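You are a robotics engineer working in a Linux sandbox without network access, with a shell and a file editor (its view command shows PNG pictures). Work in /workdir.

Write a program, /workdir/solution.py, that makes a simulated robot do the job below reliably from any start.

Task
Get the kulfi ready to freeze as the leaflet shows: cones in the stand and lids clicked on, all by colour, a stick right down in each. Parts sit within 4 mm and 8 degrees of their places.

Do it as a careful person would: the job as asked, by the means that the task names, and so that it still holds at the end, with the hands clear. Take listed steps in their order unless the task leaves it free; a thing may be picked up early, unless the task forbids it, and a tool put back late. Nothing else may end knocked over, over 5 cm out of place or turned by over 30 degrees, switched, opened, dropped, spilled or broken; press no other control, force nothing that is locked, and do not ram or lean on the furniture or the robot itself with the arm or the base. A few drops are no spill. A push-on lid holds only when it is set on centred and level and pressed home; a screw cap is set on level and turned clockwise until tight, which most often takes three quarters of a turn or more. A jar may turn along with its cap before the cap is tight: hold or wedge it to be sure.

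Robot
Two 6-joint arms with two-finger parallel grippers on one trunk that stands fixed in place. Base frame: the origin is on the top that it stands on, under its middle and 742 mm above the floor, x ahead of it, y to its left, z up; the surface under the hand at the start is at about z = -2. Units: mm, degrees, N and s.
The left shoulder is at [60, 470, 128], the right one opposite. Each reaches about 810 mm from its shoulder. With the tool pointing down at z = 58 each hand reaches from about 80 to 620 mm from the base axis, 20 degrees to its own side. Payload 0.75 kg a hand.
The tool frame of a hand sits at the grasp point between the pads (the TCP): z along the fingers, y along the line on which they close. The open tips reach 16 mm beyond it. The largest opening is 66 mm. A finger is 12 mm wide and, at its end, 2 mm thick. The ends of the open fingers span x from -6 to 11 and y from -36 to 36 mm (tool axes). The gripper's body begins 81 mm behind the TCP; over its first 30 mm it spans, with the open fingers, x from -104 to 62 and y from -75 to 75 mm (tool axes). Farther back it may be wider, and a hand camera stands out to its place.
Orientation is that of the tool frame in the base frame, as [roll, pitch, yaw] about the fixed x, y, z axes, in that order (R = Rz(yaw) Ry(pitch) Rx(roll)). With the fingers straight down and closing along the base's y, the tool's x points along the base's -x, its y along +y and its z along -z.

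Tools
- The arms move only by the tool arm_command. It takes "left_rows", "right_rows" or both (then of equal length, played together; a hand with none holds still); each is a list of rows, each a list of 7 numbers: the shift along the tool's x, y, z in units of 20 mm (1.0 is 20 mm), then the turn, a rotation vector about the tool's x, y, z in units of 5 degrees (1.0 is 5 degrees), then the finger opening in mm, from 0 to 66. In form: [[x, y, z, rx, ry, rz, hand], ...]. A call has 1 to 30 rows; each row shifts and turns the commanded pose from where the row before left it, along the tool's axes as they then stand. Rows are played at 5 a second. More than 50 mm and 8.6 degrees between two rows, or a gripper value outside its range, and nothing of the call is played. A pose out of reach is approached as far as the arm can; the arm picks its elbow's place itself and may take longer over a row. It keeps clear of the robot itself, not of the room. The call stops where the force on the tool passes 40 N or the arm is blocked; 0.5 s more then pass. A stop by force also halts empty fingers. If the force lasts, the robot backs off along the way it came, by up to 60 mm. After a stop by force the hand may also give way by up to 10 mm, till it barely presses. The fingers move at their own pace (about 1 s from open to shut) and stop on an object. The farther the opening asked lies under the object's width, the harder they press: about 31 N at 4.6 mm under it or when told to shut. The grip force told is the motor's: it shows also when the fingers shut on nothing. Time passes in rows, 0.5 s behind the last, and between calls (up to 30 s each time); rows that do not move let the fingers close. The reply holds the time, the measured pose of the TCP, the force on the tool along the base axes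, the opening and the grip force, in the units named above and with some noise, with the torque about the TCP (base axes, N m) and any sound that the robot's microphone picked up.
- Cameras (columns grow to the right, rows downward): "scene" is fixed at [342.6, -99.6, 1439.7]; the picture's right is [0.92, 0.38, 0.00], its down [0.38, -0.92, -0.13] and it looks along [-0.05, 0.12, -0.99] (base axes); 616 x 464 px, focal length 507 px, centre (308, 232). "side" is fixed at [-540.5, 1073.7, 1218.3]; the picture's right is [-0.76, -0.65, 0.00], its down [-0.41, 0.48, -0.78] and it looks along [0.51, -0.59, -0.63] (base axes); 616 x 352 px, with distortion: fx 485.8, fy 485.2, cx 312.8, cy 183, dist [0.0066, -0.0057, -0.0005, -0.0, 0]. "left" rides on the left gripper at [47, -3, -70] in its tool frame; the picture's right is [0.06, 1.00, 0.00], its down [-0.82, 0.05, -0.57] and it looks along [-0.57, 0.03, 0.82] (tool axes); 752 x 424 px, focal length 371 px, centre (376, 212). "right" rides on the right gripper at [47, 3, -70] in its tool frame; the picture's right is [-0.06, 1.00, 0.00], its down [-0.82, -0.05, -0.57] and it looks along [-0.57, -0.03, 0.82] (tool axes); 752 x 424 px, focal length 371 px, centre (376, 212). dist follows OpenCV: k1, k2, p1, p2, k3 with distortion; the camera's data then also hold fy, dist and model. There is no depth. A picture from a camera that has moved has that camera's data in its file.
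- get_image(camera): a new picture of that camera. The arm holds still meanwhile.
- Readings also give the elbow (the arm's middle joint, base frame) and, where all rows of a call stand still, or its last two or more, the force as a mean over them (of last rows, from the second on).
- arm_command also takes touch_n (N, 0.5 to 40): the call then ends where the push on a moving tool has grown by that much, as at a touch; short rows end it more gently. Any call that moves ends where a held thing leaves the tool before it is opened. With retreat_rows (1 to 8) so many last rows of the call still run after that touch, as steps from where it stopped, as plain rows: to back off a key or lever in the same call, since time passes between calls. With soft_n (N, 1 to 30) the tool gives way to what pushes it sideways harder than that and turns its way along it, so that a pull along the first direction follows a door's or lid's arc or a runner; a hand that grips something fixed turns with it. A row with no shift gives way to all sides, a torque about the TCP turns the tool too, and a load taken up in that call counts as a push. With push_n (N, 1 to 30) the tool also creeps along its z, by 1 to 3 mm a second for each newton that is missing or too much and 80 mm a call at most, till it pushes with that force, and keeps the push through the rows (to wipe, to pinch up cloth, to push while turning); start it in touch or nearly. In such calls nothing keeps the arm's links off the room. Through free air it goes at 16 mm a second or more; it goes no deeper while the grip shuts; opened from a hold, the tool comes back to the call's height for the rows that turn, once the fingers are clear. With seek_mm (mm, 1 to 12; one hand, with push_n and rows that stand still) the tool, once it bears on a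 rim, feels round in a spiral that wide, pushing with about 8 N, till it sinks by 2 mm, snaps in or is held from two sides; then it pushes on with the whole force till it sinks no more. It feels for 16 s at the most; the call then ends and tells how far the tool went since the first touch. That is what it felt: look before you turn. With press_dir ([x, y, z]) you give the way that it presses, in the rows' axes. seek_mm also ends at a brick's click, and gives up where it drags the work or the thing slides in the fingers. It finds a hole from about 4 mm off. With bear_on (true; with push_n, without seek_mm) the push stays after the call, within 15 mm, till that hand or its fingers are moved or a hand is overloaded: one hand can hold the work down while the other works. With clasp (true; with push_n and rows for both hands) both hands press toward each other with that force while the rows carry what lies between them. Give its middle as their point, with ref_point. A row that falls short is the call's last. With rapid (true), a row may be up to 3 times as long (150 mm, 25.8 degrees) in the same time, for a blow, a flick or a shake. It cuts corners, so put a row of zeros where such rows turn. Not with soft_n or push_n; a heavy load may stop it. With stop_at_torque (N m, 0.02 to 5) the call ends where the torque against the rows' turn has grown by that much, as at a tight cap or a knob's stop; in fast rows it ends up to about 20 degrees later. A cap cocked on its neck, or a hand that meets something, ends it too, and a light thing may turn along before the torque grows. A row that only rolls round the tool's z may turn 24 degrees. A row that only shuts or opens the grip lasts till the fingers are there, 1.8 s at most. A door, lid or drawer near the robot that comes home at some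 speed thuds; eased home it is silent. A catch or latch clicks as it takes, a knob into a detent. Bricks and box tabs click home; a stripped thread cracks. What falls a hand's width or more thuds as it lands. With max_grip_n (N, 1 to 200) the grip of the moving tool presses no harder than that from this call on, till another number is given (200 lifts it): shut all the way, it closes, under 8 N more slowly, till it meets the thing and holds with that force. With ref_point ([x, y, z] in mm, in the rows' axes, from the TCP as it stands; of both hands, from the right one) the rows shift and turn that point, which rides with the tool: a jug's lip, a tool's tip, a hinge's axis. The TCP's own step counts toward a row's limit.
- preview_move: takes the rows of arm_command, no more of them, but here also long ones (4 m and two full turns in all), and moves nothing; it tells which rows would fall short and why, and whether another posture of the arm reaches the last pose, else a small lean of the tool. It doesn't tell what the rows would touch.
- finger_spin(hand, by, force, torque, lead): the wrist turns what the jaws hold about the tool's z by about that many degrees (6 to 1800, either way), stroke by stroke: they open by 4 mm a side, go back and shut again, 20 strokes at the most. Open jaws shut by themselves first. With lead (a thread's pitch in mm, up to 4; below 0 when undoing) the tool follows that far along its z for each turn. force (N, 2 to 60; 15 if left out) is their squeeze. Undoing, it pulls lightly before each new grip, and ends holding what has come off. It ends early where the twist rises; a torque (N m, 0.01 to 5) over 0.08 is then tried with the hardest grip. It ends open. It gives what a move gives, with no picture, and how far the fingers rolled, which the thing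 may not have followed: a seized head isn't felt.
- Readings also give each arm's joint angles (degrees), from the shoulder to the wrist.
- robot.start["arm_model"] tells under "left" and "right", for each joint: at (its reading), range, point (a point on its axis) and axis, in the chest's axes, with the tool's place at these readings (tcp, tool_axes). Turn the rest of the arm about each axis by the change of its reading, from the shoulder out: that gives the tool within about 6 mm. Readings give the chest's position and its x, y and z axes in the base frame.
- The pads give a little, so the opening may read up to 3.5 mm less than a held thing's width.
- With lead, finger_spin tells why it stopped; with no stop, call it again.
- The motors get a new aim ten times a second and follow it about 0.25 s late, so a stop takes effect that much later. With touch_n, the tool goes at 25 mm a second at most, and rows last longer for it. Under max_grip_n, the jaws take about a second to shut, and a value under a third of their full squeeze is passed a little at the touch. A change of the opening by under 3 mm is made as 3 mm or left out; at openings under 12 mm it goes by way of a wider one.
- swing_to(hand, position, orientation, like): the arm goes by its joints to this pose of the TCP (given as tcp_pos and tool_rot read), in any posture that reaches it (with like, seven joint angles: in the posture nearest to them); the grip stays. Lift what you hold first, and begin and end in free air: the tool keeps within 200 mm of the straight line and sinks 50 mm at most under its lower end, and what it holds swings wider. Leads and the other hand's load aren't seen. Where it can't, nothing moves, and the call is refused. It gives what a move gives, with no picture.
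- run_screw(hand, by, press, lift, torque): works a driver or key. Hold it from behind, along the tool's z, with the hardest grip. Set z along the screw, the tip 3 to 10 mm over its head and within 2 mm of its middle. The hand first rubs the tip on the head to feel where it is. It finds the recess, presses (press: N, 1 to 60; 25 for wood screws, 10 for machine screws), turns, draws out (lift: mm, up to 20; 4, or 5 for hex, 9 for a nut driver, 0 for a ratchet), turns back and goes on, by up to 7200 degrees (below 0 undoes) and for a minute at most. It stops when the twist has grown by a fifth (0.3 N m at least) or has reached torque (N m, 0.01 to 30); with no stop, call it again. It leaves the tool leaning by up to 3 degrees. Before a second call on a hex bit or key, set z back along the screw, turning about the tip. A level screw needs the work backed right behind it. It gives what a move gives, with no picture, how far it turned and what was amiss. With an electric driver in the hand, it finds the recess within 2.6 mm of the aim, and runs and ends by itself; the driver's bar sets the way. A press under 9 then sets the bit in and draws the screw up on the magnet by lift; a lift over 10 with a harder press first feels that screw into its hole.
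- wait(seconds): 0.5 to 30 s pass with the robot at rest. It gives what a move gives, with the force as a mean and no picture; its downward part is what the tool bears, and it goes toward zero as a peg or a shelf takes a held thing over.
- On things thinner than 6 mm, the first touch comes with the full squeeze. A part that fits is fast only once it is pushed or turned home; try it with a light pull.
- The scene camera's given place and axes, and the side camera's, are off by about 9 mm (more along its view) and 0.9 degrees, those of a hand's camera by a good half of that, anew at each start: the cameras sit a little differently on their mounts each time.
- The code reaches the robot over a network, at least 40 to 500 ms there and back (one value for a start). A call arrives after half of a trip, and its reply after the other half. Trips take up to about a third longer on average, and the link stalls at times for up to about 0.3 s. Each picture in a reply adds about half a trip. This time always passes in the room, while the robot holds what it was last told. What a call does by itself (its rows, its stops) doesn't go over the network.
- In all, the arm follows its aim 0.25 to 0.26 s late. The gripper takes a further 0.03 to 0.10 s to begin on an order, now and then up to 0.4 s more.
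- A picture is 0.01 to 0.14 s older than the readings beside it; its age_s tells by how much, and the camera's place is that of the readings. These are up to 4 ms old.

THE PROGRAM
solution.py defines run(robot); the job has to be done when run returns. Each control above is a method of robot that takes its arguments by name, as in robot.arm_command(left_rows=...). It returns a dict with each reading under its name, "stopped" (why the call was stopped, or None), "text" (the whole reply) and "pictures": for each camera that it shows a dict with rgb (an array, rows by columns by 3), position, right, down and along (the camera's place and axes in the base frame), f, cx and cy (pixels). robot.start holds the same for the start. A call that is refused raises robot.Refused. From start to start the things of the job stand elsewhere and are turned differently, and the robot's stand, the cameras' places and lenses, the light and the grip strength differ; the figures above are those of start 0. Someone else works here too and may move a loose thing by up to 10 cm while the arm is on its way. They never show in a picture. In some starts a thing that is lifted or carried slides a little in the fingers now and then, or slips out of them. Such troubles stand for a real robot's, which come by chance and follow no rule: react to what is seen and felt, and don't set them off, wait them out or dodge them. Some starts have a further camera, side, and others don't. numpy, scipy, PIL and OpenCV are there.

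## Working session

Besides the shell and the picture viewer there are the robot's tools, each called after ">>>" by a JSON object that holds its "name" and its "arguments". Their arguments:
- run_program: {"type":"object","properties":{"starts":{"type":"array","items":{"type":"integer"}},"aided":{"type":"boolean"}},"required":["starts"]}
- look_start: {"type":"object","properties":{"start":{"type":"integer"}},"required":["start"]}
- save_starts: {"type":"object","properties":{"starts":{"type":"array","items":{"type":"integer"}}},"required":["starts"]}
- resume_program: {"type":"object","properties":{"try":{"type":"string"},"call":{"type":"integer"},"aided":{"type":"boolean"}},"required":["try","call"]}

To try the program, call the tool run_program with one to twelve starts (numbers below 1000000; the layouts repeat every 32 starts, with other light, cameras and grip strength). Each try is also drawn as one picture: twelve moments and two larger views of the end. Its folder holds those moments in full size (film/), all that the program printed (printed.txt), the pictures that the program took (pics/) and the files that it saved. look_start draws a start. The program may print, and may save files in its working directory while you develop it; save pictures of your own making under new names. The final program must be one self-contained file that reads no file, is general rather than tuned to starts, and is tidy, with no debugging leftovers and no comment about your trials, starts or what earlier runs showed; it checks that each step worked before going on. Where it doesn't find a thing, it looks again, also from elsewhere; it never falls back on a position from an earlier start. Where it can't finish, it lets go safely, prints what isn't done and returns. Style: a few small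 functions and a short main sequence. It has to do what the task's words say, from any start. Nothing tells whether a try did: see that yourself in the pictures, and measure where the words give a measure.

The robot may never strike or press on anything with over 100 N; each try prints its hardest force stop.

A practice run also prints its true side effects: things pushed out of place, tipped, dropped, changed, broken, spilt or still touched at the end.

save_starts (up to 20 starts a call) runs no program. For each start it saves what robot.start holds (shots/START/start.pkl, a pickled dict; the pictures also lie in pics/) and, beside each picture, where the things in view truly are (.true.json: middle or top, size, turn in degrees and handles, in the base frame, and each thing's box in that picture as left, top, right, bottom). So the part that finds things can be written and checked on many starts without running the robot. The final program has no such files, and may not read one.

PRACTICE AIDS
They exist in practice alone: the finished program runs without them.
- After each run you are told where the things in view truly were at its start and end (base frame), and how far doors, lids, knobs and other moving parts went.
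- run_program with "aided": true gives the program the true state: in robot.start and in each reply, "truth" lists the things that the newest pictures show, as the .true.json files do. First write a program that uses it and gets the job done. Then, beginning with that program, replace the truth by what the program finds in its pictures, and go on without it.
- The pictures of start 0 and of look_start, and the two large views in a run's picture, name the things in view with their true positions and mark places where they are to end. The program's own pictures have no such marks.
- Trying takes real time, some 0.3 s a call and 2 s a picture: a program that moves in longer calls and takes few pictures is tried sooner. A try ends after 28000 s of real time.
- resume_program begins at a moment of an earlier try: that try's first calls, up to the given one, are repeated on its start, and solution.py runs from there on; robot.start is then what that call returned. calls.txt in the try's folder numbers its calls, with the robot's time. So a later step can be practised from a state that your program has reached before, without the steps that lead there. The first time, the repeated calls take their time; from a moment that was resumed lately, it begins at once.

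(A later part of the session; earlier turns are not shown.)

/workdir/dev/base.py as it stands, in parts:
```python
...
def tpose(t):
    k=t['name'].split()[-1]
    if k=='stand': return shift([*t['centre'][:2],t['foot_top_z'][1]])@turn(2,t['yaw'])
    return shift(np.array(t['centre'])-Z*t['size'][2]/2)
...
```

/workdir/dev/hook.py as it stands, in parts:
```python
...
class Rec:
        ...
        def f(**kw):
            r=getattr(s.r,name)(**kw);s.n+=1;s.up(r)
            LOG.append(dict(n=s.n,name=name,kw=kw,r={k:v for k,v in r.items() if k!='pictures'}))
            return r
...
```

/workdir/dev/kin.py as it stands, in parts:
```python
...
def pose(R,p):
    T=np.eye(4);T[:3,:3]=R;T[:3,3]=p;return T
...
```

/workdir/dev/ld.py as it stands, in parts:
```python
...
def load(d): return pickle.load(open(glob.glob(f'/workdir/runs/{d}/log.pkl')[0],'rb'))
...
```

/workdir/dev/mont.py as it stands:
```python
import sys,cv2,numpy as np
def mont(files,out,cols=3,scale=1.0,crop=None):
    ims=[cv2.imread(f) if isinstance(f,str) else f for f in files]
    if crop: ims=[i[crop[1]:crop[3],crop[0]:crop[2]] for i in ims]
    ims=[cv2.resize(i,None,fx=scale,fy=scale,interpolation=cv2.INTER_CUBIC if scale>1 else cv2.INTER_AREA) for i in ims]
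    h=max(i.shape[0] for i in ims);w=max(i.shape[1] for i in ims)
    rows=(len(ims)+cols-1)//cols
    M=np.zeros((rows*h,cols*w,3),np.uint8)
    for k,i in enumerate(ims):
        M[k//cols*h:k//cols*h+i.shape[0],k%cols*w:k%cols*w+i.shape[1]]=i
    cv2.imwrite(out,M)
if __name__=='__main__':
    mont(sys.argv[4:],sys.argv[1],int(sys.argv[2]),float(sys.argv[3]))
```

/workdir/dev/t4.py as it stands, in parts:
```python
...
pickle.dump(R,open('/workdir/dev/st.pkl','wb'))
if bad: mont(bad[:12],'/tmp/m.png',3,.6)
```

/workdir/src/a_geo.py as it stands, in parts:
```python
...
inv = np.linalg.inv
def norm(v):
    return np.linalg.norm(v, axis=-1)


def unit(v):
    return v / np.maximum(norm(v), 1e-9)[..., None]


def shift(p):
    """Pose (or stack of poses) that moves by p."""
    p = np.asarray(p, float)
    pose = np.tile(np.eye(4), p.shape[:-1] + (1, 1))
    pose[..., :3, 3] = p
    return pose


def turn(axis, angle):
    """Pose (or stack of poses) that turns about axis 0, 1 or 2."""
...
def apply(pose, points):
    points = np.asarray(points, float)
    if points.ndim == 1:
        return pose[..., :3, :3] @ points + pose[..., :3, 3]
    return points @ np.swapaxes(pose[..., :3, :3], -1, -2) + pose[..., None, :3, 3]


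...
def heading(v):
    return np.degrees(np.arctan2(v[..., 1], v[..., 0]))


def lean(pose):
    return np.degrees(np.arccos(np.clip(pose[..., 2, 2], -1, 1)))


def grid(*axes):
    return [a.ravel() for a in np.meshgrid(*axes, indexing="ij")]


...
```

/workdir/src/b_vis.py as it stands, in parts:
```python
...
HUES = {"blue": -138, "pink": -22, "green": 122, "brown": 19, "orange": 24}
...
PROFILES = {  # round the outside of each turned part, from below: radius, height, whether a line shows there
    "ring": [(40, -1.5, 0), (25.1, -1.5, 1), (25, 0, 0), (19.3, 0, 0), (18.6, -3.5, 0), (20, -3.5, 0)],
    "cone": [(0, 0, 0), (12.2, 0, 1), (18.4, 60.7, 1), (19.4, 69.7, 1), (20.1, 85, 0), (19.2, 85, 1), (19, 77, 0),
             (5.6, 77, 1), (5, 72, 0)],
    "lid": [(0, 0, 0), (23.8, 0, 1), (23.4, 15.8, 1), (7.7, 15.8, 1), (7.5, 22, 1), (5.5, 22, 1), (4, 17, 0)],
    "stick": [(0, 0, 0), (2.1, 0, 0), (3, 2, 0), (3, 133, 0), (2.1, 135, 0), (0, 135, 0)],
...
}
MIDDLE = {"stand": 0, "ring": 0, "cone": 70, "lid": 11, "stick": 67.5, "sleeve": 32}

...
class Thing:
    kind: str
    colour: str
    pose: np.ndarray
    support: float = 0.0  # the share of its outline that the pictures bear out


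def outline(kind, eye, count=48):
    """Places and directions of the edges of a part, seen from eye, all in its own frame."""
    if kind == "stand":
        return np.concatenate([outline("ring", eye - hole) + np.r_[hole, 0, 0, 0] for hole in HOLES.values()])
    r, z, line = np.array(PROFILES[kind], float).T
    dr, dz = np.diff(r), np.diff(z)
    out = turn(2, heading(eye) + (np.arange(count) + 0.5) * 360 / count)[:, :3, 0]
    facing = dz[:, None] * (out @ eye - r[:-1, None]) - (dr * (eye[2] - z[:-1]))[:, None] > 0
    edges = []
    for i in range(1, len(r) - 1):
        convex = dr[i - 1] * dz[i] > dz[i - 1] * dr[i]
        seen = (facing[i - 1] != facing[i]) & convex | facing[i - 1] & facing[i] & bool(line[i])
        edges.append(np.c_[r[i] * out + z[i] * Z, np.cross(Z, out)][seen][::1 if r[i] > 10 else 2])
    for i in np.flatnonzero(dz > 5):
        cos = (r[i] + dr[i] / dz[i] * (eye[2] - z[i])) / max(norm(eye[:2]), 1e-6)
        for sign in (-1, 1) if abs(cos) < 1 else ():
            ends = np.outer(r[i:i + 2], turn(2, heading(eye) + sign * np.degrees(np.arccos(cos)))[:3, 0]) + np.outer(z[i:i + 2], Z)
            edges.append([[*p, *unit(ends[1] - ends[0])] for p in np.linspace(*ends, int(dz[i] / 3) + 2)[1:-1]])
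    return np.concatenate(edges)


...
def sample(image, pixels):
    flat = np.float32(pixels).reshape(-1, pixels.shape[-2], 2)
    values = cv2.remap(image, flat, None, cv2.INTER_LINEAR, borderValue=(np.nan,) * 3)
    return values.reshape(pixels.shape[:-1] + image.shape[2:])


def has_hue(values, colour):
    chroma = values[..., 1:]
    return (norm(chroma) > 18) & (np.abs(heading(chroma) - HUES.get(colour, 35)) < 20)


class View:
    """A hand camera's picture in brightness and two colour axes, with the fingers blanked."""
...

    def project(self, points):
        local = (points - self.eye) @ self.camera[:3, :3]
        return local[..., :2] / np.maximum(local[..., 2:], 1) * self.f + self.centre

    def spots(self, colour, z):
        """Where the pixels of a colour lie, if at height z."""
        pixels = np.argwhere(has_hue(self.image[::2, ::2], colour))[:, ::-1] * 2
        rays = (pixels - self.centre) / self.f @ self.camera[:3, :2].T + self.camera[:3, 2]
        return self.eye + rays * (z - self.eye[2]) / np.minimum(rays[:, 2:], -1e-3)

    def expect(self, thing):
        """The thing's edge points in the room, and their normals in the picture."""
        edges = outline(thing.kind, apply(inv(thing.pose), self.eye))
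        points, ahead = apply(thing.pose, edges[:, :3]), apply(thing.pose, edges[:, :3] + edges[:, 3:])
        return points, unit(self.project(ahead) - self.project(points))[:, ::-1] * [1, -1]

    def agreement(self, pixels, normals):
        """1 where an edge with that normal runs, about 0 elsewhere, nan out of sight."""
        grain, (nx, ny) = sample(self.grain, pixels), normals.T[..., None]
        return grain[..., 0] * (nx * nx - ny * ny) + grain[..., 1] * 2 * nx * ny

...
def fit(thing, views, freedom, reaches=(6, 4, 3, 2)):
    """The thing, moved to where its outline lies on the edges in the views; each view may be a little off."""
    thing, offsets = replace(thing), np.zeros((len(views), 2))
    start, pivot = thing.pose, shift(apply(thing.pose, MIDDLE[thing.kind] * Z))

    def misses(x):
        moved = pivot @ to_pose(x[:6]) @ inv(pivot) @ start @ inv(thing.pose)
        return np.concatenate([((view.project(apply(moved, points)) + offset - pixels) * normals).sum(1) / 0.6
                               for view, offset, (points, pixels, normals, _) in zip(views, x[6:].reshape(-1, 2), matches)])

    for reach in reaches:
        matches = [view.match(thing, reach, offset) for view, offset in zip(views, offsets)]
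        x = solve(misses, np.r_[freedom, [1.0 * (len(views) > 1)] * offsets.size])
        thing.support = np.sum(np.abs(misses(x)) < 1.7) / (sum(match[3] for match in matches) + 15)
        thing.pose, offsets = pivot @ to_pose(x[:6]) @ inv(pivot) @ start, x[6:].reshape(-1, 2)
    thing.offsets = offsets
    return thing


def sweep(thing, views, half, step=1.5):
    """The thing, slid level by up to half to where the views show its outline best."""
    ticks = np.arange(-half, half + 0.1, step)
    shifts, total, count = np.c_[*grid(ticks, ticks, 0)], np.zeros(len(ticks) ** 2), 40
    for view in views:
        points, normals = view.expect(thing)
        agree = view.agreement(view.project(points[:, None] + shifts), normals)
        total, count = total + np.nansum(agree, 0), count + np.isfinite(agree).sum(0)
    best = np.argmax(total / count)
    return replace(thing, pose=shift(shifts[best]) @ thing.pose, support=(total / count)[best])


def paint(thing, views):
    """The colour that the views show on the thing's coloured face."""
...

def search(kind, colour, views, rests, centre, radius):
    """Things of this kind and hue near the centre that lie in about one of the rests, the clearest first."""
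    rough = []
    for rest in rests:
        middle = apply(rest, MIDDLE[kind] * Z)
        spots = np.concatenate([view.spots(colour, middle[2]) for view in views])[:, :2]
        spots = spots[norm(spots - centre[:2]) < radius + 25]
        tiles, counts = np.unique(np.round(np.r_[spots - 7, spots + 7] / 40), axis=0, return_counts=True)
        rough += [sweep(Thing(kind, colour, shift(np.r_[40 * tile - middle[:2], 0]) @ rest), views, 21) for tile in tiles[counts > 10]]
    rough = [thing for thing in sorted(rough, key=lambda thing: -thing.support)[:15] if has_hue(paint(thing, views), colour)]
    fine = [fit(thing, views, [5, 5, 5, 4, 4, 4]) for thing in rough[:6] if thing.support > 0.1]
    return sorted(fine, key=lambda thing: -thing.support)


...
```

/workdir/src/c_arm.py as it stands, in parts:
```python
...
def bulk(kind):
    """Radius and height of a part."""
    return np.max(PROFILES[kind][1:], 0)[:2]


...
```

>>> {"name": "run_program", "arguments": {"starts": [0,7,12], "aided": true}}

```text
start 0: the program ran to its end; ended at 301 s after 150 calls; force stops 0; side effects: none; picture: runs/010_start0/film.png
truly, at the start (base frame, mm): kulfi stand middle [319.0, -7.0, 25.0], turned -84.0 degrees; blue kulfi cone middle [463.0, 427.0, 50.0], turned 85.0 degrees; kulfi stick middle [224.0, -359.0, 75.0], turned -98.0 degrees; green kulfi cone middle [269.0, 401.0, 50.0], turned -96.0 degrees; kulfi stick middle [273.0, -366.0, 75.0], turned -98.0 degrees; orange kulfi cone middle [458.0, 214.0, 50.0], turned -154.0 degrees; kulfi stick middle [323.0, -373.0, 75.0], turned -98.0 degrees; pink kulfi cone middle [317.0, 357.0, 50.0], turned -177.0 degrees; kulfi stick middle [372.0, -380.0, 75.0], turned -98.0 degrees; brown kulfi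 cone middle [213.0, 168.0, 15.0], turned 6.0 degrees; blue kulfi lid middle [225.0, -242.0, 19.0], turned 168.0 degrees; green kulfi lid middle [378.0, -305.0, 19.0], turned -98.0 degrees; orange kulfi lid middle [491.0, -279.0, 16.0], turned 83.0 degrees; pink kulfi lid middle [289.0, -292.0, 19.0], turned -98.0 degrees; brown kulfi lid middle [344.0, -224.0, 19.0], turned -98.0 degrees; lid board middle [333.0, -299.0, 19.0], turned -98.0 degrees
truly, at the end (base frame, mm): kulfi stand middle [319.0, -7.0, 25.0], turned -84.0 degrees; blue kulfi cone middle [463.0, 427.0, 50.0], turned 85.0 degrees; kulfi stick middle [224.0, -359.0, 75.0], turned -98.0 degrees; green kulfi cone middle [269.0, 401.0, 50.0], turned -96.0 degrees; kulfi stick middle [273.0, -366.0, 75.0], turned -98.0 degrees; orange kulfi cone middle [458.0, 214.0, 50.0], turned -154.0 degrees; kulfi stick middle [323.0, -373.0, 75.0], turned -98.0 degrees; pink kulfi cone middle [317.0, 357.0, 50.0], turned -177.0 degrees; kulfi stick middle [372.0, -380.0, 75.0], turned -98.0 degrees; brown kulfi cone middle [213.0, 168.0, 15.0], turned 6.0 degrees; kulfi stick middle [422.0, -387.0, 75.0], turned -98.0 degrees; blue kulfi lid middle [225.0, -242.0, 19.0], turned 168.0 degrees; green kulfi lid middle [378.0, -305.0, 19.0], turned -98.0 degrees; orange kulfi lid middle [491.0, -279.0, 16.0], turned 83.0 degrees; pink kulfi lid middle [289.0, -292.0, 19.0], turned -98.0 degrees; brown kulfi lid middle [344.0, -224.0, 19.0], turned -98.0 degrees
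[28 53s] 10 [0.22 0.17 0.21 0.06 0.09 0.05] [0.69 0.38 0.51 0.16 0.26 0.12] [321.88 -13.86  51.92   0.     0.   -85.07] [319.0, -7.0, 25.0] -84.0
[ 0.5 -0.6  0.2] [0.5 0.9 0.1] [0.5 0.4 0.3] [ 0.8 -0.1  0.3] [ 0.6 -0.2  0.1]
[0.2 0.8 0.7] [-0.3  0.3 -0.3] [-0.2  0.3 -0.2] [ 0.4 -0.5 -0.4] [ 0.4  0.5 -0.4]
[0.  0.4 0.2] [-1.3 -0.6 -0.8] [-1.2  0.6 -0.9] [-0.4  0.4  0.5] [0.3 0.4 0.8]
[ 1.4 -0.8  2. ] [ 1.1 -0.9  0.3] [-0.4 -0.  -2.6] [-0.4 -0.  -2.7] [-0.4 -0.  -2.7]
[ 0.2 -1.4 -2.7] [-0.8 -0.6 -2.1] [ 0.7  0.3 -2. ] [ 0.9 -0.5 -3.4] [-0.3 -0.5 -1.3]
[-0.5 -0.7  3.9] [ 0.3 -0.4  2.3] [-0.3  0.1  1.4] [0.1 0.3 1.1] [ 0.2 -0.1  1.1]
[101 199s] 12 [0.09 0.08 0.16 0.09 0.11 0.05] [0.2  0.2  0.51 0.29 0.25 0.11] [321.88 -13.86  51.92   0.     0.   -85.07] [319.0, -7.0, 25.0] -84.0
[ 0.5  0.3 -2.2] [ 1.5  0.5 -1.9] [-0.3  0.  -5.8] [ 0.7 -1.5 -6.5] [ 1.4 -1.5 -3.6]
[ 1.4  0.9 -0.8] [-0.2  0.8  0.6] [0.3 1.  0.3] [-0.6  0.5 -2.9] [ 0.8 -0.2 -0.9]
[ 1.7  0.3 -2.6] [ 0.7  0.6 -0.8] [ 0.1  0.4 -0.2] [0.3 0.2 0.1] [0.  0.3 0.3]
[ 1.1  2.1 -2. ] [ 1.8  0.5 -0.4] [ 1.6 -0.1 -1. ] [ 0.3  0.1 -2.1] [-0.5  0.1 -1.8]
[ -0.    0.8 -12.6] [-0.5 -0.5 -8.9] [-1.4  0.9 -4.9] [-0.8  0.3 -2.9] [-1.1  0.  -1.9]
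[ 0.5 -0.5 -6.3] [-0.8 -0.3 -5.9] [ 0.6 -0.6 -3.3] [ 0.4 -0.4 -3.1] [ 0.4 -0.6 -1.1]
[150 301s] cpu 8 real 271

start 7: the program ran to its end; ended at 289 s after 150 calls; force stops 0; side effects: none; picture: runs/010_start7/film.png
truly, at the start (base frame, mm): kulfi stand middle [297.0, -58.0, 17.0], turned -138.0 degrees; blue kulfi cone middle [502.0, 357.0, 7.0], turned -99.0 degrees; kulfi stick middle [260.0, -415.0, 68.0], turned -90.0 degrees; green kulfi cone middle [224.0, 408.0, 7.0], turned 179.0 degrees; kulfi stick middle [310.0, -415.0, 68.0], turned -90.0 degrees; orange kulfi cone middle [465.0, 116.0, 7.0], turned -163.0 degrees; kulfi stick middle [360.0, -415.0, 68.0], turned -90.0 degrees; pink kulfi cone middle [314.0, 320.0, 43.0], turned 94.0 degrees; kulfi stick middle [410.0, -415.0, 68.0], turned -90.0 degrees; brown kulfi cone middle [270.0, 184.0, 43.0], turned -78.0 degrees; kulfi stick middle [460.0, -415.0, 68.0], turned -90.0 degrees; blue kulfi lid middle [184.0, -300.0, 2.0], turned 162.0 degrees; green kulfi lid middle [405.0, -340.0, 12.0], turned -90.0 degrees; orange kulfi lid middle [451.0, -265.0, 12.0], turned -90.0 degrees; pink kulfi lid middle [317.0, -373.0, 12.0], turned -92.0 degrees; brown kulfi lid middle [353.0, -270.0, 12.0], turned 158.0 degrees
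truly, at the end (base frame, mm): kulfi stand middle [297.0, -58.0, 17.0], turned -138.0 degrees; blue kulfi cone middle [502.0, 357.0, 7.0], turned -99.0 degrees; kulfi stick middle [260.0, -415.0, 68.0], turned -90.0 degrees; green kulfi cone middle [224.0, 408.0, 7.0], turned 179.0 degrees; kulfi stick middle [310.0, -415.0, 68.0], turned -90.0 degrees; orange kulfi cone middle [465.0, 116.0, 7.0], turned -163.0 degrees; kulfi stick middle [360.0, -415.0, 68.0], turned -90.0 degrees; pink kulfi cone middle [314.0, 320.0, 43.0], turned 94.0 degrees; kulfi stick middle [410.0, -415.0, 68.0], turned -90.0 degrees; brown kulfi cone middle [270.0, 184.0, 43.0], turned -78.0 degrees; kulfi stick middle [460.0, -415.0, 68.0], turned -90.0 degrees; blue kulfi lid middle [184.0, -300.0, 2.0], turned 162.0 degrees; green kulfi lid middle [405.0, -340.0, 12.0], turned -90.0 degrees; orange kulfi lid middle [451.0, -265.0, 12.0], turned -90.0 degrees; pink kulfi lid middle [317.0, -373.0, 12.0], turned -92.0 degrees; brown kulfi lid middle [353.0, -270.0, 12.0], turned 158.0 degrees
[27 49s] 12 [0.09 0.13 0.18 0.1  0.04 0.04] [0.44 0.32 0.7  0.24 0.15 0.18] [ 303.96  -53.91   45.46   -0.     -0.   -137.  ] [297.0, -58.0, 17.0] -138.0
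[-0.8 -1.7 -2.1] [-1.  -0.8 -7. ] [ 0.2  0.2 -6.9] [-0.1  0.7 -5.7] [ 0.3 -0.1 -4.5]
[ 0.9  1.2 -0.1] [0.4 0.5 1.3] [-0.5 -0.3 -0.4] [-0.8 -0.1 -0.3] [ 0.7 -0.5  0.1]
[-0.7  0.3 -0.1] [-0.6  0.4 -1.5] [-1.   0.9  3.4] [-0.3 -0.1  0.3] [-0.   0.1 -0.2]
[ 0.8 -0.8 -4.8] [ 0.3 -0.3 -4.8] [-0.  -0.2 -3.2] [ 0.6 -1.3 -2.6] [ 0.3 -1.  -2.6]
[-0.6 -1.4 -3.1] [-0.4 -1.2 -2.3] [-0.5 -0.7 -0.2] [-0.2 -0.7 -0.3] [-0.2 -0.9 -2.2]
[ 0.3 -0.   0.9] [0.3 0.1 1.3] [-0.   0.5 -0.5] [-0.5  0.6 -1.5] [0.1 0.3 0.4]
[100 190s] 12 [0.12 0.17 0.15 0.11 0.18 0.03] [0.37 0.6  0.42 0.3  0.54 0.1 ] [ 303.96  -53.91   45.46   -0.     -0.   -137.  ] [297.0, -58.0, 17.0] -138.0
[0.6 1.6 2.1] [0.6 1.5 0.3] [ 0.  -0.2 -1.6] [-0.3 -0.1 -0.7] [ 0.5  0.2 -0.4]
[-0.4 -0.8 -1.3] [-0.9  0.   0.8] [-0.5 -0.6 -1.5] [-0.6 -1.2 -0.3] [-0.3  0.3 -2.5]
[-0.3  1.2 -2.3] [-0.2 -0.7 -0.5] [ 0.1 -0.4 -2. ] [ 0.7 -0.3 -0.8] [ 0.1 -0.3  0.8]
[2.2 2.3 0. ] [-0.4  1.3 -1.2] [ 1.2  2.2 -1.5] [ 1.7  1.2 -1.7] [ 0.  -0.  -1.7]
[-0.8  1.3 -7.7] [-0.1  0.7 -3.8] [-0.6  0.  -3.6] [-0.5 -0.2 -3.7] [-0.2  0.6 -3.4]
[ 2.3  0.2 -0.7] [-0.   0.6 -2.3] [-0.4 -0.5 -0.7] [-0.   0.5 -1.6] [-0.7 -0.3 -0.1]
[150 289s] cpu 8 real 257

start 12: the program ran to its end; ended at 291 s after 149 calls; force stops 0; side effects: none; picture: runs/010_start12/film.png
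truly, at the start (base frame, mm): kulfi stand middle [317.0, 13.0, 22.0], turned -92.0 degrees; blue kulfi cone middle [403.0, 332.0, 47.0], turned -131.0 degrees; kulfi stick middle [236.0, -377.0, 72.0], turned -88.0 degrees; green kulfi cone middle [206.0, 390.0, 47.0], turned -10.0 degrees; kulfi stick middle [286.0, -375.0, 72.0], turned -88.0 degrees; orange kulfi cone middle [397.0, 210.0, 47.0], turned 35.0 degrees; kulfi stick middle [336.0, -373.0, 72.0], turned -88.0 degrees; pink kulfi cone middle [298.0, 246.0, 47.0], turned -34.0 degrees; kulfi stick middle [386.0, -372.0, 72.0], turned -88.0 degrees; brown kulfi cone middle [142.0, 150.0, 37.0], turned 135.0 degrees; kulfi stick middle [436.0, -370.0, 72.0], turned -88.0 degrees; blue kulfi lid middle [184.0, -275.0, 13.0], turned 31.0 degrees; green kulfi lid middle [380.0, -316.0, 16.0], turned -103.0 degrees; orange kulfi lid middle [427.0, -201.0, 16.0], turned -137.0 degrees; pink kulfi lid middle [289.0, -300.0, 16.0], turned -88.0 degrees; brown kulfi lid middle [331.0, -174.0, 16.0], turned 19.0 degrees
truly, at the end (base frame, mm): kulfi stand middle [317.0, 13.0, 22.0], turned -92.0 degrees; blue kulfi cone middle [403.0, 332.0, 47.0], turned -131.0 degrees; kulfi stick middle [236.0, -377.0, 72.0], turned -88.0 degrees; green kulfi cone middle [206.0, 390.0, 47.0], turned -10.0 degrees; kulfi stick middle [286.0, -375.0, 72.0], turned -88.0 degrees; orange kulfi cone middle [397.0, 210.0, 47.0], turned 35.0 degrees; kulfi stick middle [336.0, -373.0, 72.0], turned -88.0 degrees; pink kulfi cone middle [298.0, 246.0, 47.0], turned -34.0 degrees; kulfi stick middle [386.0, -372.0, 72.0], turned -88.0 degrees; brown kulfi cone middle [142.0, 150.0, 37.0], turned 135.0 degrees; kulfi stick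 middle [436.0, -370.0, 72.0], turned -88.0 degrees; blue kulfi lid middle [184.0, -275.0, 13.0], turned 31.0 degrees; green kulfi lid middle [380.0, -316.0, 16.0], turned -103.0 degrees; orange kulfi lid middle [427.0, -201.0, 16.0], turned -137.0 degrees; pink kulfi lid middle [289.0, -300.0, 16.0], turned -88.0 degrees; brown kulfi lid middle [331.0, -174.0, 16.0], turned 19.0 degrees
[27 51s] 12 [0.08 0.14 0.19 0.12 0.12 0.05] [0.18 0.33 0.37 0.33 0.4  0.15] [324.04  17.15  49.42  -0.    -0.   -90.88] [317.0, 13.0, 22.0] -92.0
[ 1.5 -1.  -4.7] [ 1.2 -0.2 -3.6] [ 0.4  0.4 -3.7] [ 0.6 -0.1 -3.6] [ 0.5 -0.1 -3.7]
[-0.2  0.4 -0.5] [-0.3  0.5 -0.6] [-0.3  0.5 -0.6] [-0.8  0.9 -0.5] [-0.4  0.6 -0.2]
[0.2 1.  1.6] [0.4 0.3 0.6] [-0.4 -0.8  0.8] [-0.1  0.6  0.2] [-0.4 -0.4  0.8]
[-0.4 -3.1 -1.8] [-0.4 -1.3 -1.8] [-1.1 -0.3 -0.6] [-0.6 -0.4 -0.7] [ 0.5  0.6 -0.7]
[ 1.6 -0.1 -5.1] [ 0.5 -0.5 -4.4] [ 0.4 -0.5 -3.4] [ 0.1 -0.8 -3. ] [ 0.1  0.3 -2.8]
[1.2 0.5 0.4] [ 1.1  0.5 -0.3] [-1.4 -0.2  0.6] [-0.3 -1.2  0.5] [-1.  -0.3  0.7]
[100 192s] 12 [0.14 0.12 0.25 0.15 0.15 0.05] [0.28 0.52 0.78 0.39 0.4  0.14] [324.04  17.15  49.42  -0.    -0.   -90.88] [317.0, 13.0, 22.0] -92.0
[-0.4  2.5 -0.8] [ 0.5  0.8 -1.3] [ 0.4  1.  -1.7] [-0.1  1.1 -1.9] [-0.1  1.1 -1.9]
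[ 0.1 -0.8 -3. ] [-0.3 -0.8 -2.1] [-0.7  0.5 -2.1] [-0.7  0.6 -2.1] [ 0.   0.5 -1.2]
[ 0.3  0.4 -2.3] [-0.4 -0.2  0.3] [ 0.7  0.2 -2.1] [-0.5  0.5 -1.7] [ 0.   0.  -0.7]
[1.5 1.6 0.8] [-0.2  0.  -1.9] [-0.8  0.7 -1.7] [-0.8  0.7 -1.7] [-0.4  0.2 -1.7]
[ -0.1   1.5 -11.9] [-0.5  0.1 -3.4] [-0.5  0.3 -2.6] [-0.5  0.3 -2.6] [-0.5  0.3 -2.6]
[ 1.8  1.1 -2.6] [ 0.2 -0.7 -2.8] [ 0.1 -0.7 -1.2] [-0.2 -0.4  0. ] [-0.4 -0.1  0.3]
[149 291s] cpu 7 real 264
```

```bash
cd /workdir; cat >> dev/base.py <<'E'
def LG(run): return pickle.load(open(glob.glob(f'/workdir/runs/{run}/log.pkl')[0],'rb'))
def VW(e): return View(dict(rgb=cv2.imdecode(e['jpg'],1),f=e['f'],cx=376,cy=212),e['camera'],e['tool'],e['opening'])
E
cat > dev/t6.py <<'E'
from base import *
L,_=LG('010_start0')
M=[e for e in L if 'aims' in e and e['h']=='right' and e['n']>110][:20]+[e for e in L if 'aims' in e and e['h']=='right'][-14:-1]
for e in M:
    a=e['aims'];print(e['n'],e['where'][-2][:5],e['q'][1:3].round(),'daim',a[-1]-a[0],'dq',e['q']-e['q0'],'e',(a[-1]-e['q'])) if e['where'][-2]=='slide' else print(e['n'],'travel e',a[-1]-e['q'],np.sign(a[-2]-a[-3]))
E
python dev/t6.py
```

```text
112 travel e [ 0.13 -0.41 -0.77 -0.39 -0.28 -0.6 ] [ 1.  1. -1. -1. -1. -1.]
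113 slide [21. 76.] daim [-0.04 -1.51  5.5  -1.09 -5.05  2.09] dq [-0.05 -0.04  4.75 -0.88 -4.87  1.25] e [ 0.14 -1.88 -0.02 -0.4  -0.46  0.69]
114 slide [21. 76.] daim [ 0.09 -0.    0.16 -0.21 -0.08  0.54] dq [ 0.03  0.03  0.01 -0.41 -0.15  0.91] e [ 0.2  -1.91 -0.03  0.01 -0.3  -0.23]
115 slide [21. 76.] daim [ 0.01  0.    0.15  0.26  0.02 -0.28] dq [ 0.1  -0.02  0.69  0.11 -0.4  -0.05] e [ 0.1  -1.89 -0.72  0.16  0.11 -0.38]
116 slide [21. 77.] daim [-0.19  0.   -0.5  -0.06  0.48 -0.23] dq [-0.24 -0.01  0.08  0.25  0.08 -0.65] e [ 0.15 -1.88 -1.3  -0.15  0.51  0.27]
117 slide [21. 76.] daim [ 0.19 -0.   -0.37 -0.2   0.14  0.32] dq [ 0.07  0.02 -0.51 -0.37  0.55  0.21] e [ 0.27 -1.9  -0.78  0.03 -0.04  0.26]
118 travel e [-0.02 -1.69 -0.13  0.12 -0.04  0.21] [-1. -1.  1.  1. -1.  1.]
119 slide [ -8. 110.] daim [ 0.26  2.93  4.89  0.24 -5.75 -0.75] dq [ 0.32  1.08  4.8   0.07 -5.67  0.03] e [-0.08  0.17 -0.09  0.29 -0.11 -0.63]
120 slide [ -8. 110.] daim [-0.22 -2.    0.09  0.09  0.5  -0.48] dq [ 0.03 -0.28  0.01  0.03  0.38 -0.36] e [-0.32 -1.55 -0.1   0.26  0.   -0.28]
121 slide [ -8. 111.] daim [-0.13  0.1   0.08  0.07 -0.5  -0.13] dq [-0.01 -0.12  0.27  0.08 -0.55 -0.05] e [-0.31 -1.32 -0.37  0.18  0.05 -0.23]
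122 slide [ -8. 110.] daim [-0.12  1.9  -0.5  -0.02  0.5  -0.08] dq [-0.08  0.47 -0.01  0.06  0.43 -0.05] e [-0.23  0.1  -0.85  0.1   0.12 -0.18]
123 slide [ -8. 110.] daim [-0.03 -2.    0.02 -0.12 -0.5  -0.03] dq [-0.03 -0.26 -0.04 -0.24 -0.34 -0.11] e [-0.19 -1.64 -0.79  0.22 -0.04 -0.07]
124 travel e [ 0.37  0.05 -0.31 -0.25  0.51  0.18] [ 1. -1.  1. -1.  1. -1.]
125 slide [ -8. 114.] daim [ 0.25  1.4   4.51 -0.23 -5.5   3.03] dq [-0.03  1.39  4.46 -0.04 -5.35  2.55] e [ 0.47  0.06 -0.26 -0.38  0.22  0.63]
126 slide [ -8. 114.] daim [ 0.27 -2.   -0.07 -0.19  0.5   0.48] dq [ 0.37 -0.3   0.06 -0.3   0.21  0.4 ] e [ 0.1  -1.64 -0.38 -0.08  0.5   0.23]
127 slide [ -8. 114.] daim [-0.19 -0.   -0.26  0.24  0.13  0.08] dq [ 0.01 -0.09 -0.04  0.05  0.22  0.11] e [-0.1  -1.55 -0.6   0.11  0.29  0.12]
128 slide [ -8. 114.] daim [-0.03  0.2   0.17 -0.11 -0.1  -0.07] dq [ 0.02 -0.05  0.03 -0.12 -0.02  0.19] e [-0.15 -1.3  -0.46  0.12  0.21 -0.13]
129 slide [ -8. 114.] daim [-0.04  0.78 -0.11  0.13  0.1  -0.13] dq [ 0.05 -0.04  0.    0.01  0.06  0.02] e [-0.24 -0.48 -0.56  0.24  0.25 -0.29]
131 travel e [-0.19  0.23 -1.67  0.36  0.26 -0.29] [-1.  1. -1.  1. -1. -1.]
132 slide [19. 74.] daim [-0.09 -1.27  5.37  0.18 -5.67 -0.6 ] dq [-0.01  0.02  4.8   0.14 -5.82 -0.53] e [-0.28 -1.06 -0.36  0.23  0.4  -0.22]
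136 slide [19. 74.] daim [-0.24  0.   -0.5   0.15  0.12  0.14] dq [ 0.02  0.06 -0.15  0.11  0.35  0.32] e [-0.18 -1.71 -0.82  0.17  0.14 -0.03]
137 travel e [-0.04 -0.82  0.66  0.27 -0.69 -0.58] [ 1.  1. -1. -1.  1. -1.]
138 slide [31. 56.] daim [-0.16 -2.99  8.78  0.32 -7.27 -0.26] dq [ 0.03 -1.44  9.76  0.11 -8.25 -0.22] e [-0.23 -2.37 -1.16  0.4   0.61 -0.18]
139 slide [31. 56.] daim [-0.08 -0.37 -0.74  0.21  0.73 -0.  ] dq [ 0.01 -0.06 -0.63 -0.02  1.   -0.14] e [-0.29 -2.31 -1.03  0.42  0.11 -0.01]
140 slide [31. 55.] daim [-0.09 -0.31 -0.1   0.23 -0.5   0.16] dq [-0.01 -0.22 -0.35  0.37 -0.03  0.05] e [-0.28 -2.09 -0.68  0.05 -0.36  0.1 ]
141 slide [31. 56.] daim [-0.08 -0.09  0.5  -0.26  0.   -0.08] dq [-0.12 -0.48  0.46  0.11 -0.42 -0.02] e [-0.16 -1.61 -0.64 -0.32  0.06  0.04]
142 slide [31. 56.] daim [ 0.07  0.   -0.5  -0.12  0.5   0.03] dq [ 0.    0.02 -0.23  0.02  0.31 -0.01] e [-0.09 -1.63 -0.91 -0.34  0.25  0.09]
144 travel e [-0.09 -0.27  0.44 -0.28 -0.34 -0.08] [-1.  1. -1.  1.  1.  1.]
145 slide [42. 42.] daim [ 0.23 -4.4  11.36 -2.17 -7.67 -3.86] dq [ 0.02 -2.58 11.82 -2.29 -7.83 -4.13] e [ 0.12 -2.09 -0.63 -0.07 -0.17  0.2 ]
146 slide [42. 42.] daim [ 0.07 -0.09 -0.5   0.25  0.5   0.25] dq [ 0.14  0.08 -0.19  0.    0.33  0.42] e [ 0.04 -2.17 -0.94  0.18  0.   -0.02]
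147 slide [42. 42.] daim [-0.26 -0.17 -0.02 -0.   -0.5  -0.2 ] dq [-0.17 -0.41  0.12  0.01 -0.35 -0.3 ] e [-0.04 -1.76 -1.06  0.17 -0.14  0.08]
148 slide [42. 42.] daim [ 0.26 -0.   -0.13 -0.01  0.5   0.2 ] dq [-0.01  0.03 -0.06  0.13  0.05 -0.03] e [ 0.22 -1.79 -0.99  0.03  0.31  0.31]
149 slide [42. 41.] daim [ 0.03  0.   -0.07 -0.24 -0.02  0.16] dq [-0.    0.08 -0.53  0.05  0.46  0.25] e [ 0.23 -1.87 -0.46 -0.26 -0.18  0.05]
```

```bash
cd /workdir; python - <<'E'
s=open('src/b_vis.py').read()
s=s.replace('''    rough = [thing for thing in sorted(rough, key=lambda thing: -thing.support)[:15] if has_hue(paint(thing, views), colour)]
    fine = [fit(thing, views, [5, 5, 5, 4, 4, 4]) for thing in rough[:6] if thing.support > 0.1]
    return sorted(fine, key=lambda thing: -thing.support)
''','''    rough = distinct([thing for thing in rough if thing.support > 0.08 and has_hue(paint(thing, views), colour)], 5)
    return distinct([fit(thing, views, [5, 5, 5, 4, 4, 4]) for thing in rough[:12]], 25)
''')
s=s.replace('''def search(''','''def distinct(things, gap):
    """The things, the clearest first, without those that lie within gap of a clearer one."""
    kept = []
    for thing in sorted(things, key=lambda thing: -thing.support):
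        if all(norm(thing.middle - other.middle) > gap for other in kept):
            kept.append(thing)
    return kept


def search(''')
s=s.replace('''bear out
''','''bear out

    @property
    def middle(self):
        return apply(self.pose, MIDDLE[self.kind] * Z)
''')
s=s.replace("shift(apply(thing.pose, MIDDLE[thing.kind] * Z))","shift(thing.middle)")
open('src/b_vis.py','w').write(s)
E
cat > dev/t7.py <<'E'
from base import *
def rests(kind,table):
    flat=[shift((table+z)*Z) for z in (10,0)]
    if kind=='cone': return flat+list(shift((table+12.2)*Z)@turn(2,np.arange(0,360,12))@turn(1,84.5))
    if kind=='lid': return flat+list(shift((table+8)*Z)@turn(2,np.arange(0,360,60))@turn(1,18))
    return flat[:1]
out=[]
for run in ['010_start0','010_start7','010_start12']:
    L,_=LG(run);P=[e for e in L if 'jpg' in e and e['where'][-2:]==['run','look_at']]
    tr={(t['name'],tuple(t['centre'])):t for e in L for t in e['r'].get('truth',[])}.values()
    W=P[0]['stand']@inv(tpose([t for t in tr if 'stand' in t['name']][0]));table=P[0]['stand'][2,3]-54
    for kind,h in(('cone','left'),('lid','right'),('stick','right'),('sleeve','right')):
        vs=[VW(e) for e in P if e['h']==h]
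        if kind!='stick' and kind!='sleeve' and run=='010_start7': out+=[v.rgb[...,::-1] for v in vs]
        for c in HUES if kind in('cone','lid') else [None]:
            t0=time.time();F=search(kind,c,vs,rests(kind,table),np.array([330,260 if h=='left' else -300]),290)
            def err(f):
                return min((norm(apply(f.pose,Z*(bulk(kind)[1]/2 if kind!='sleeve' else 67.5))-apply(W,t['centre'])),t['name'][:2],t['tilt']) for t in tr if t['name'].endswith(kind.replace('sleeve','stick')))
            print(kind,c,round(time.time()-t0,1),*[f'| {f.support:.2f} e{err(f)[0]:.0f}{err(f)[1]} t{lean(f.pose):.0f}/{err(f)[2]}'+(f' {paint(f,vs)[0]:.0f},{norm(paint(f,vs)[1:]):.0f},{heading(paint(f,vs)[1:]):.0f}' if c else '') for f in F[:3 if c else 7]])
mont(out,'/tmp/m.png',3,.7)
E
python dev/t7.py
```

```text
Still running in the background as job /tmp/bash_jobs.1000/ad39ae13f213 (pid 2498).
```

View /tmp/m.png

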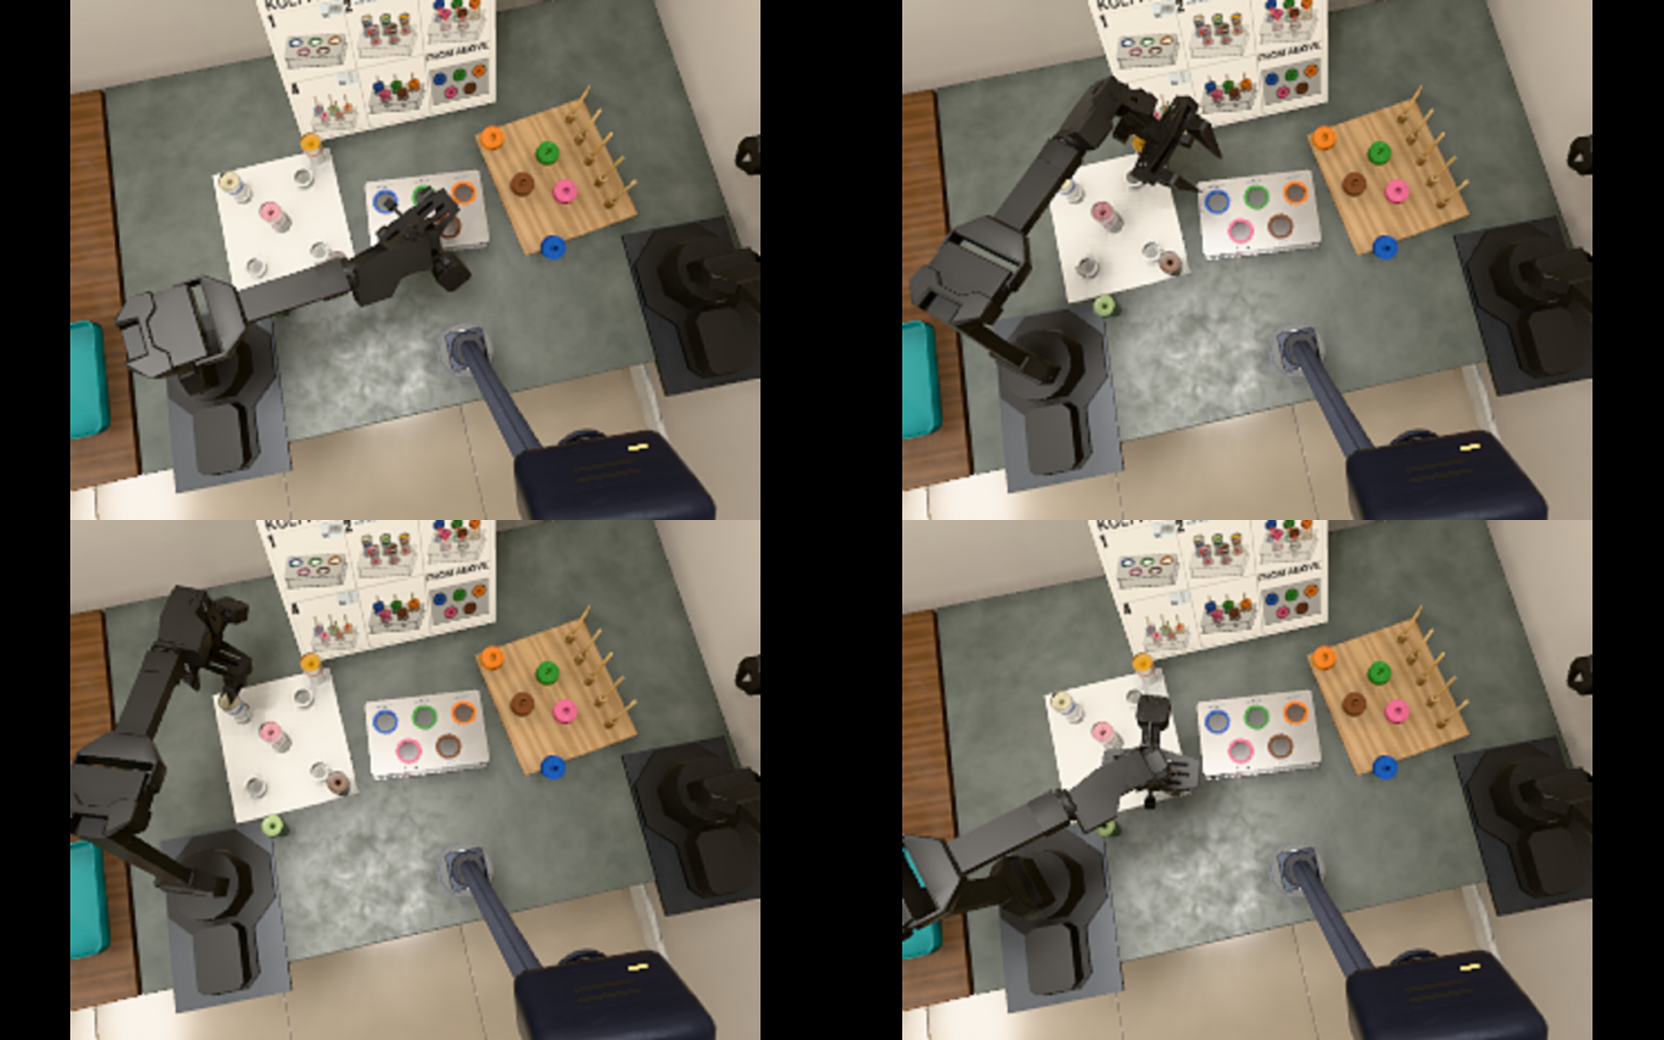

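```bash
sleep 100; cat /tmp/bash_jobs.1000/ad39ae13f213/stdout | head -40; kill -- -$(cat /tmp/bash_jobs.1000/ad39ae13f213/pid)
```

```text
(no output)
```

```bash
cd /workdir; python - <<'E'
s=open('src/b_vis.py').read()
a=s.index('def sweep(');b=s.index('def distinct(')
s=s[:a]+'''def sweep(thing, views, half):
    """The thing, slid level by up to half to where the views show its hue and, best, its outline."""
    ticks = np.linspace(-half, half, 23)
    shifts = np.c_[*grid(ticks, ticks, 0)]
    values = np.concatenate([view.paint(thing, shifts) for view in views])
    shifts = shifts[has_hue(values, thing.colour).sum(0) >= 0.4 * np.isfinite(values[..., 0]).sum(0)]
    if not len(shifts):
        return replace(thing, support=0)
    agree = []
    for view in views:
        points, normals = view.expect(thing)
        agree.append(view.agreement(view.project(points[::2], shifts), normals[::2]))
    score = np.nansum(np.concatenate(agree), 0) / (np.isfinite(np.concatenate(agree)).sum(0) + 20)
    return replace(thing, pose=shift(shifts[score.argmax()]) @ thing.pose, support=score.max())


def shade(thing, views):
    """The colour that the views show on the thing's coloured face."""
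    values = np.concatenate([view.paint(thing, np.zeros((1, 3)))[:, 0] for view in views])
    values = values[np.isfinite(values[:, 0])]
    return np.median(values, 0) if len(values) else np.zeros(3)


'''+s[b:]
s=s.replace('has_hue(paint(thing, views)','has_hue(shade(thing, views)')
a=s.index('    def project(');b=s.index('    def spots(')
s=s[:a]+'''    def project(self, points, shifts=None):
        """Pixels of the points; with shifts, of each point under each shift."""
        local = (points - self.eye) @ self.camera[:3, :3]
        x, y, z = local.T if shifts is None else np.float32(local).T[..., None] + np.float32(shifts @ self.camera[:3, :3]).T[:, None]
        scale = self.f / np.maximum(z, 1)
        return np.stack([x * scale + float(self.centre[0]), y * scale + float(self.centre[1])], -1)

    def paint(self, thing, shifts):
        """Picture values round the thing's coloured face."""
        (r0, z0, _), (r1, z1, _) = PROFILES[thing.kind][2:4]
        points = apply(thing.pose, ROUND[::3] * (r0 + r1) / 2 + Z * (z0 + z1) / 2)
        normals = unit(ROUND[::3] * (z1 - z0) - Z * (r1 - r0)) @ thing.pose[:3, :3].T
        return sample(self.image, self.project(points[(unit(self.eye - points) * normals).sum(1) > 0.2], shifts))

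'''+s[b:]
s=s.replace('def outline(kind, eye, count=48):','def outline(kind, eye):').replace("out = turn(2, heading(eye) + (np.arange(count) + 0.5) * 360 / count)[:, :3, 0]","out = apply(turn(2, heading(eye)), ROUND)")
s=s.replace('MIDDLE = {','ROUND = turn(2, np.arange(3.75, 360, 7.5))[:, :3, 0]\nMIDDLE = {')
s=s.replace('''    flat = np.float32(pixels).reshape(-1, pixels.shape[-2], 2)
    values = cv2.remap(image, flat, None, cv2.INTER_LINEAR, borderValue=(np.nan,) * 3)
    return values.reshape(pixels.shape[:-1] + image.shape[2:])
''','''    if not pixels.size:
        return np.zeros(pixels.shape[:2] + image.shape[2:])
    return cv2.remap(image, np.float32(pixels), None, cv2.INTER_LINEAR, borderValue=(np.nan,) * 3)
''')
s=s.replace('''    chroma = values[..., 1:]
    return (norm(chroma) > 18) & (np.abs(heading(chroma) - HUES.get(colour, 35)) < 20)
''','''    hue, a, b = np.radians(HUES.get(colour, 35)), values[..., 1], values[..., 2]
    return a * np.cos(hue) + b * np.sin(hue) > np.maximum(18, 0.94 * np.sqrt(a * a + b * b))
''')
open('src/b_vis.py','w').write(s)
E
sed -i 's/paint(f,vs)/shade(f,vs)/g' dev/t7.py; timeout 500 python -u dev/t7.py
```

```text
cone blue 2.1 | 0.72 e9bl t1/0 59,47,-135 | 0.29 e183br t77/84 122,14,12 | 0.28 e158br t83/84 129,7,-19
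cone pink 3.1 | 0.64 e1pi t1/0 112,53,-2 | 0.27 e164br t86/84 134,91,-16 | 0.23 e148br t3/84 123,27,15
cone green 1.4 | 0.31 e245br t78/84 81,81,114 | 0.30 e241br t80/84 96,44,99 | 0.25 e206or t4/0 80,63,111
cone brown 30.2 | 0.71 e1or t1/0 111,100,21 | 0.62 e1pi t1/0 116,57,-3 | 0.53 e3br t84/84 77,71,21
cone orange 32.5 | 0.71 e1or t1/0 111,100,21 | 0.62 e1pi t1/0 116,57,-3 | 0.53 e3br t84/84 77,71,21
lid blue 0.6 | 0.78 e4bl t1/0 87,127,-140
lid pink 1.0 | 0.85 e3pi t1/0 123,97,-22 | 0.34 e272br t13/0 101,17,-13 | 0.32 e158or t10/17 104,49,-16
lid green 0.8 | 0.83 e4gr t1/0 60,87,119 | 0.32 e236br t12/0 143,9,116
lid brown 5.2 | 0.88 e4br t2/0 59,66,24 | 0.71 e5or t15/17 103,173,29 | 0.36 e179br t34/0 75,62,21
lid orange 5.3 | 0.88 e4br t2/0 59,66,24 | 0.71 e5or t15/17 103,173,29 | 0.36 e179br t34/0 75,62,21
stick None 1.3 | 0.75 e3ku t1/0 | 0.69 e3ku t0/0 | 0.67 e4ku t1/0 | 0.62 e4ku t1/0 | 0.58 e4ku t0/0 | 0.45 e31ku t2/0 | 0.41 e42ku t3/0
sleeve None 1.0 | 0.67 e4ku t1/0 | 0.55 e5ku t1/0 | 0.54 e3ku t1/0 | 0.49 e3ku t1/0 | 0.46 e4ku t1/0 | 0.34 e155ku t2/0 | 0.33 e134ku t3/0
cone blue 1.6 | 0.70 e7bl t85/85 87,122,-143 | 0.29 e215or t79/85 100,95,-140 | 0.20 e190or t86/85 118,28,-133
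cone pink 2.7 | 0.45 e105or t2/85 115,17,-133 | 0.39 e259or t82/85 112,43,2 | 0.30 e246or t81/85 132,90,-16
cone green 0.9 | 0.60 e7gr t84/84 73,99,116 | 0.27 e211or t3/85 100,27,76
cone brown 10.7 | 0.69 e7pi t0/0 116,57,-1 | 0.60 e9or t83/85 115,137,24 | 0.41 e254br t91/0 110,27,19
cone orange 14.2 | 0.68 e7pi t1/0 117,53,-0 | 0.62 e123or t5/85 117,32,40 | 0.60 e9or t83/85 115,137,24
lid blue 0.7 | 0.75 e3bl t3/0 71,103,-142 | 0.35 e245or t17/0 64,21,-137
lid pink 0.9 | 0.80 e3pi t2/0 117,98,-13 | 0.54 e264br t22/0 67,35,-2
lid green 0.5 | 0.76 e5gr t1/0 58,81,114 | 0.23 e183br t37/0 79,35,106
lid brown 7.6 | 0.78 e4br t1/0 43,64,25 | 0.71 e5or t2/0 93,161,26 | 0.48 e263br t13/0 76,61,-9
lid orange 7.7 | 0.78 e4br t1/0 43,64,25 | 0.71 e5or t2/0 93,161,26 | 0.48 e263br t13/0 76,61,-9
stick None 1.8 | 0.73 e4ku t1/0 | 0.71 e5ku t1/0 | 0.70 e3ku t1/0 | 0.70 e4ku t1/0 | 0.69 e5ku t1/0 | 0.34 e293ku t6/0 | 0.28 e192ku t4/0
sleeve None 1.2 | 0.57 e4ku t1/0 | 0.57 e5ku t2/0 | 0.52 e3ku t1/0 | 0.41 e3ku t1/0 | 0.41 e334ku t2/0 | 0.40 e2ku t1/0 | 0.34 e152ku t8/0
cone blue 2.0 | 0.40 e5bl t0/0 70,29,-136 | 0.30 e153or t85/0 95,97,-141 | 0.27 e187or t85/0 119,13,-130
cone pink 1.9 | 0.39 e188br t84/0 139,74,-4 | 0.27 e163br t85/0 130,85,-9 | 0.26 e175br t11/0 135,103,-13
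cone green 1.6 | 0.28 e246or t83/0 82,85,108 | 0.27 e180or t4/0 83,68,106 | 0.25 e233or t87/0 83,71,107
cone brown 10.2 | 0.79 e4br t1/0 40,51,28 | 0.71 e4or t0/0 86,85,25 | 0.65 e6pi t1/0 132,35,18
cone orange 20.8 | 0.79 e4br t1/0 40,51,28 | 0.71 e4or t0/0 86,85,25 | 0.65 e6pi t1/0 132,35,18
lid blue 0.6 | 0.76 e2bl t18/19 68,95,-141
lid pink 0.5 | 0.85 e1pi t2/0 107,108,-11 | 0.43 e161or t20/0 78,93,-9
lid green 0.6 | 0.83 e1gr t1/0 52,85,109 | 0.43 e192br t22/0 59,85,110
lid brown 6.9 | 0.84 e1br t1/0 56,79,25 | 0.77 e2or t1/0 93,168,25 | 0.51 e156br t11/0 36,19,35
lid orange 6.9 | 0.84 e1br t1/0 56,79,25 | 0.77 e2or t1/0 93,168,25 | 0.51 e156br t11/0 36,19,35
stick None 2.0 | 0.75 e1ku t0/0 | 0.70 e3ku t2/0 | 0.65 e2ku t1/0 | 0.64 e1ku t1/0 | 0.62 e2ku t0/0 | 0.55 e328ku t7/0 | 0.47 e126ku t1/0
sleeve None 1.4 | 0.64 e4ku t1/0 | 0.61 e4ku t1/0 | 0.55 e3ku t1/0 | 0.33 e2ku t0/0 | 0.33 e341ku t3/0 | 0.32 e203ku t6/0 | 0.31 e245ku t9/0
```

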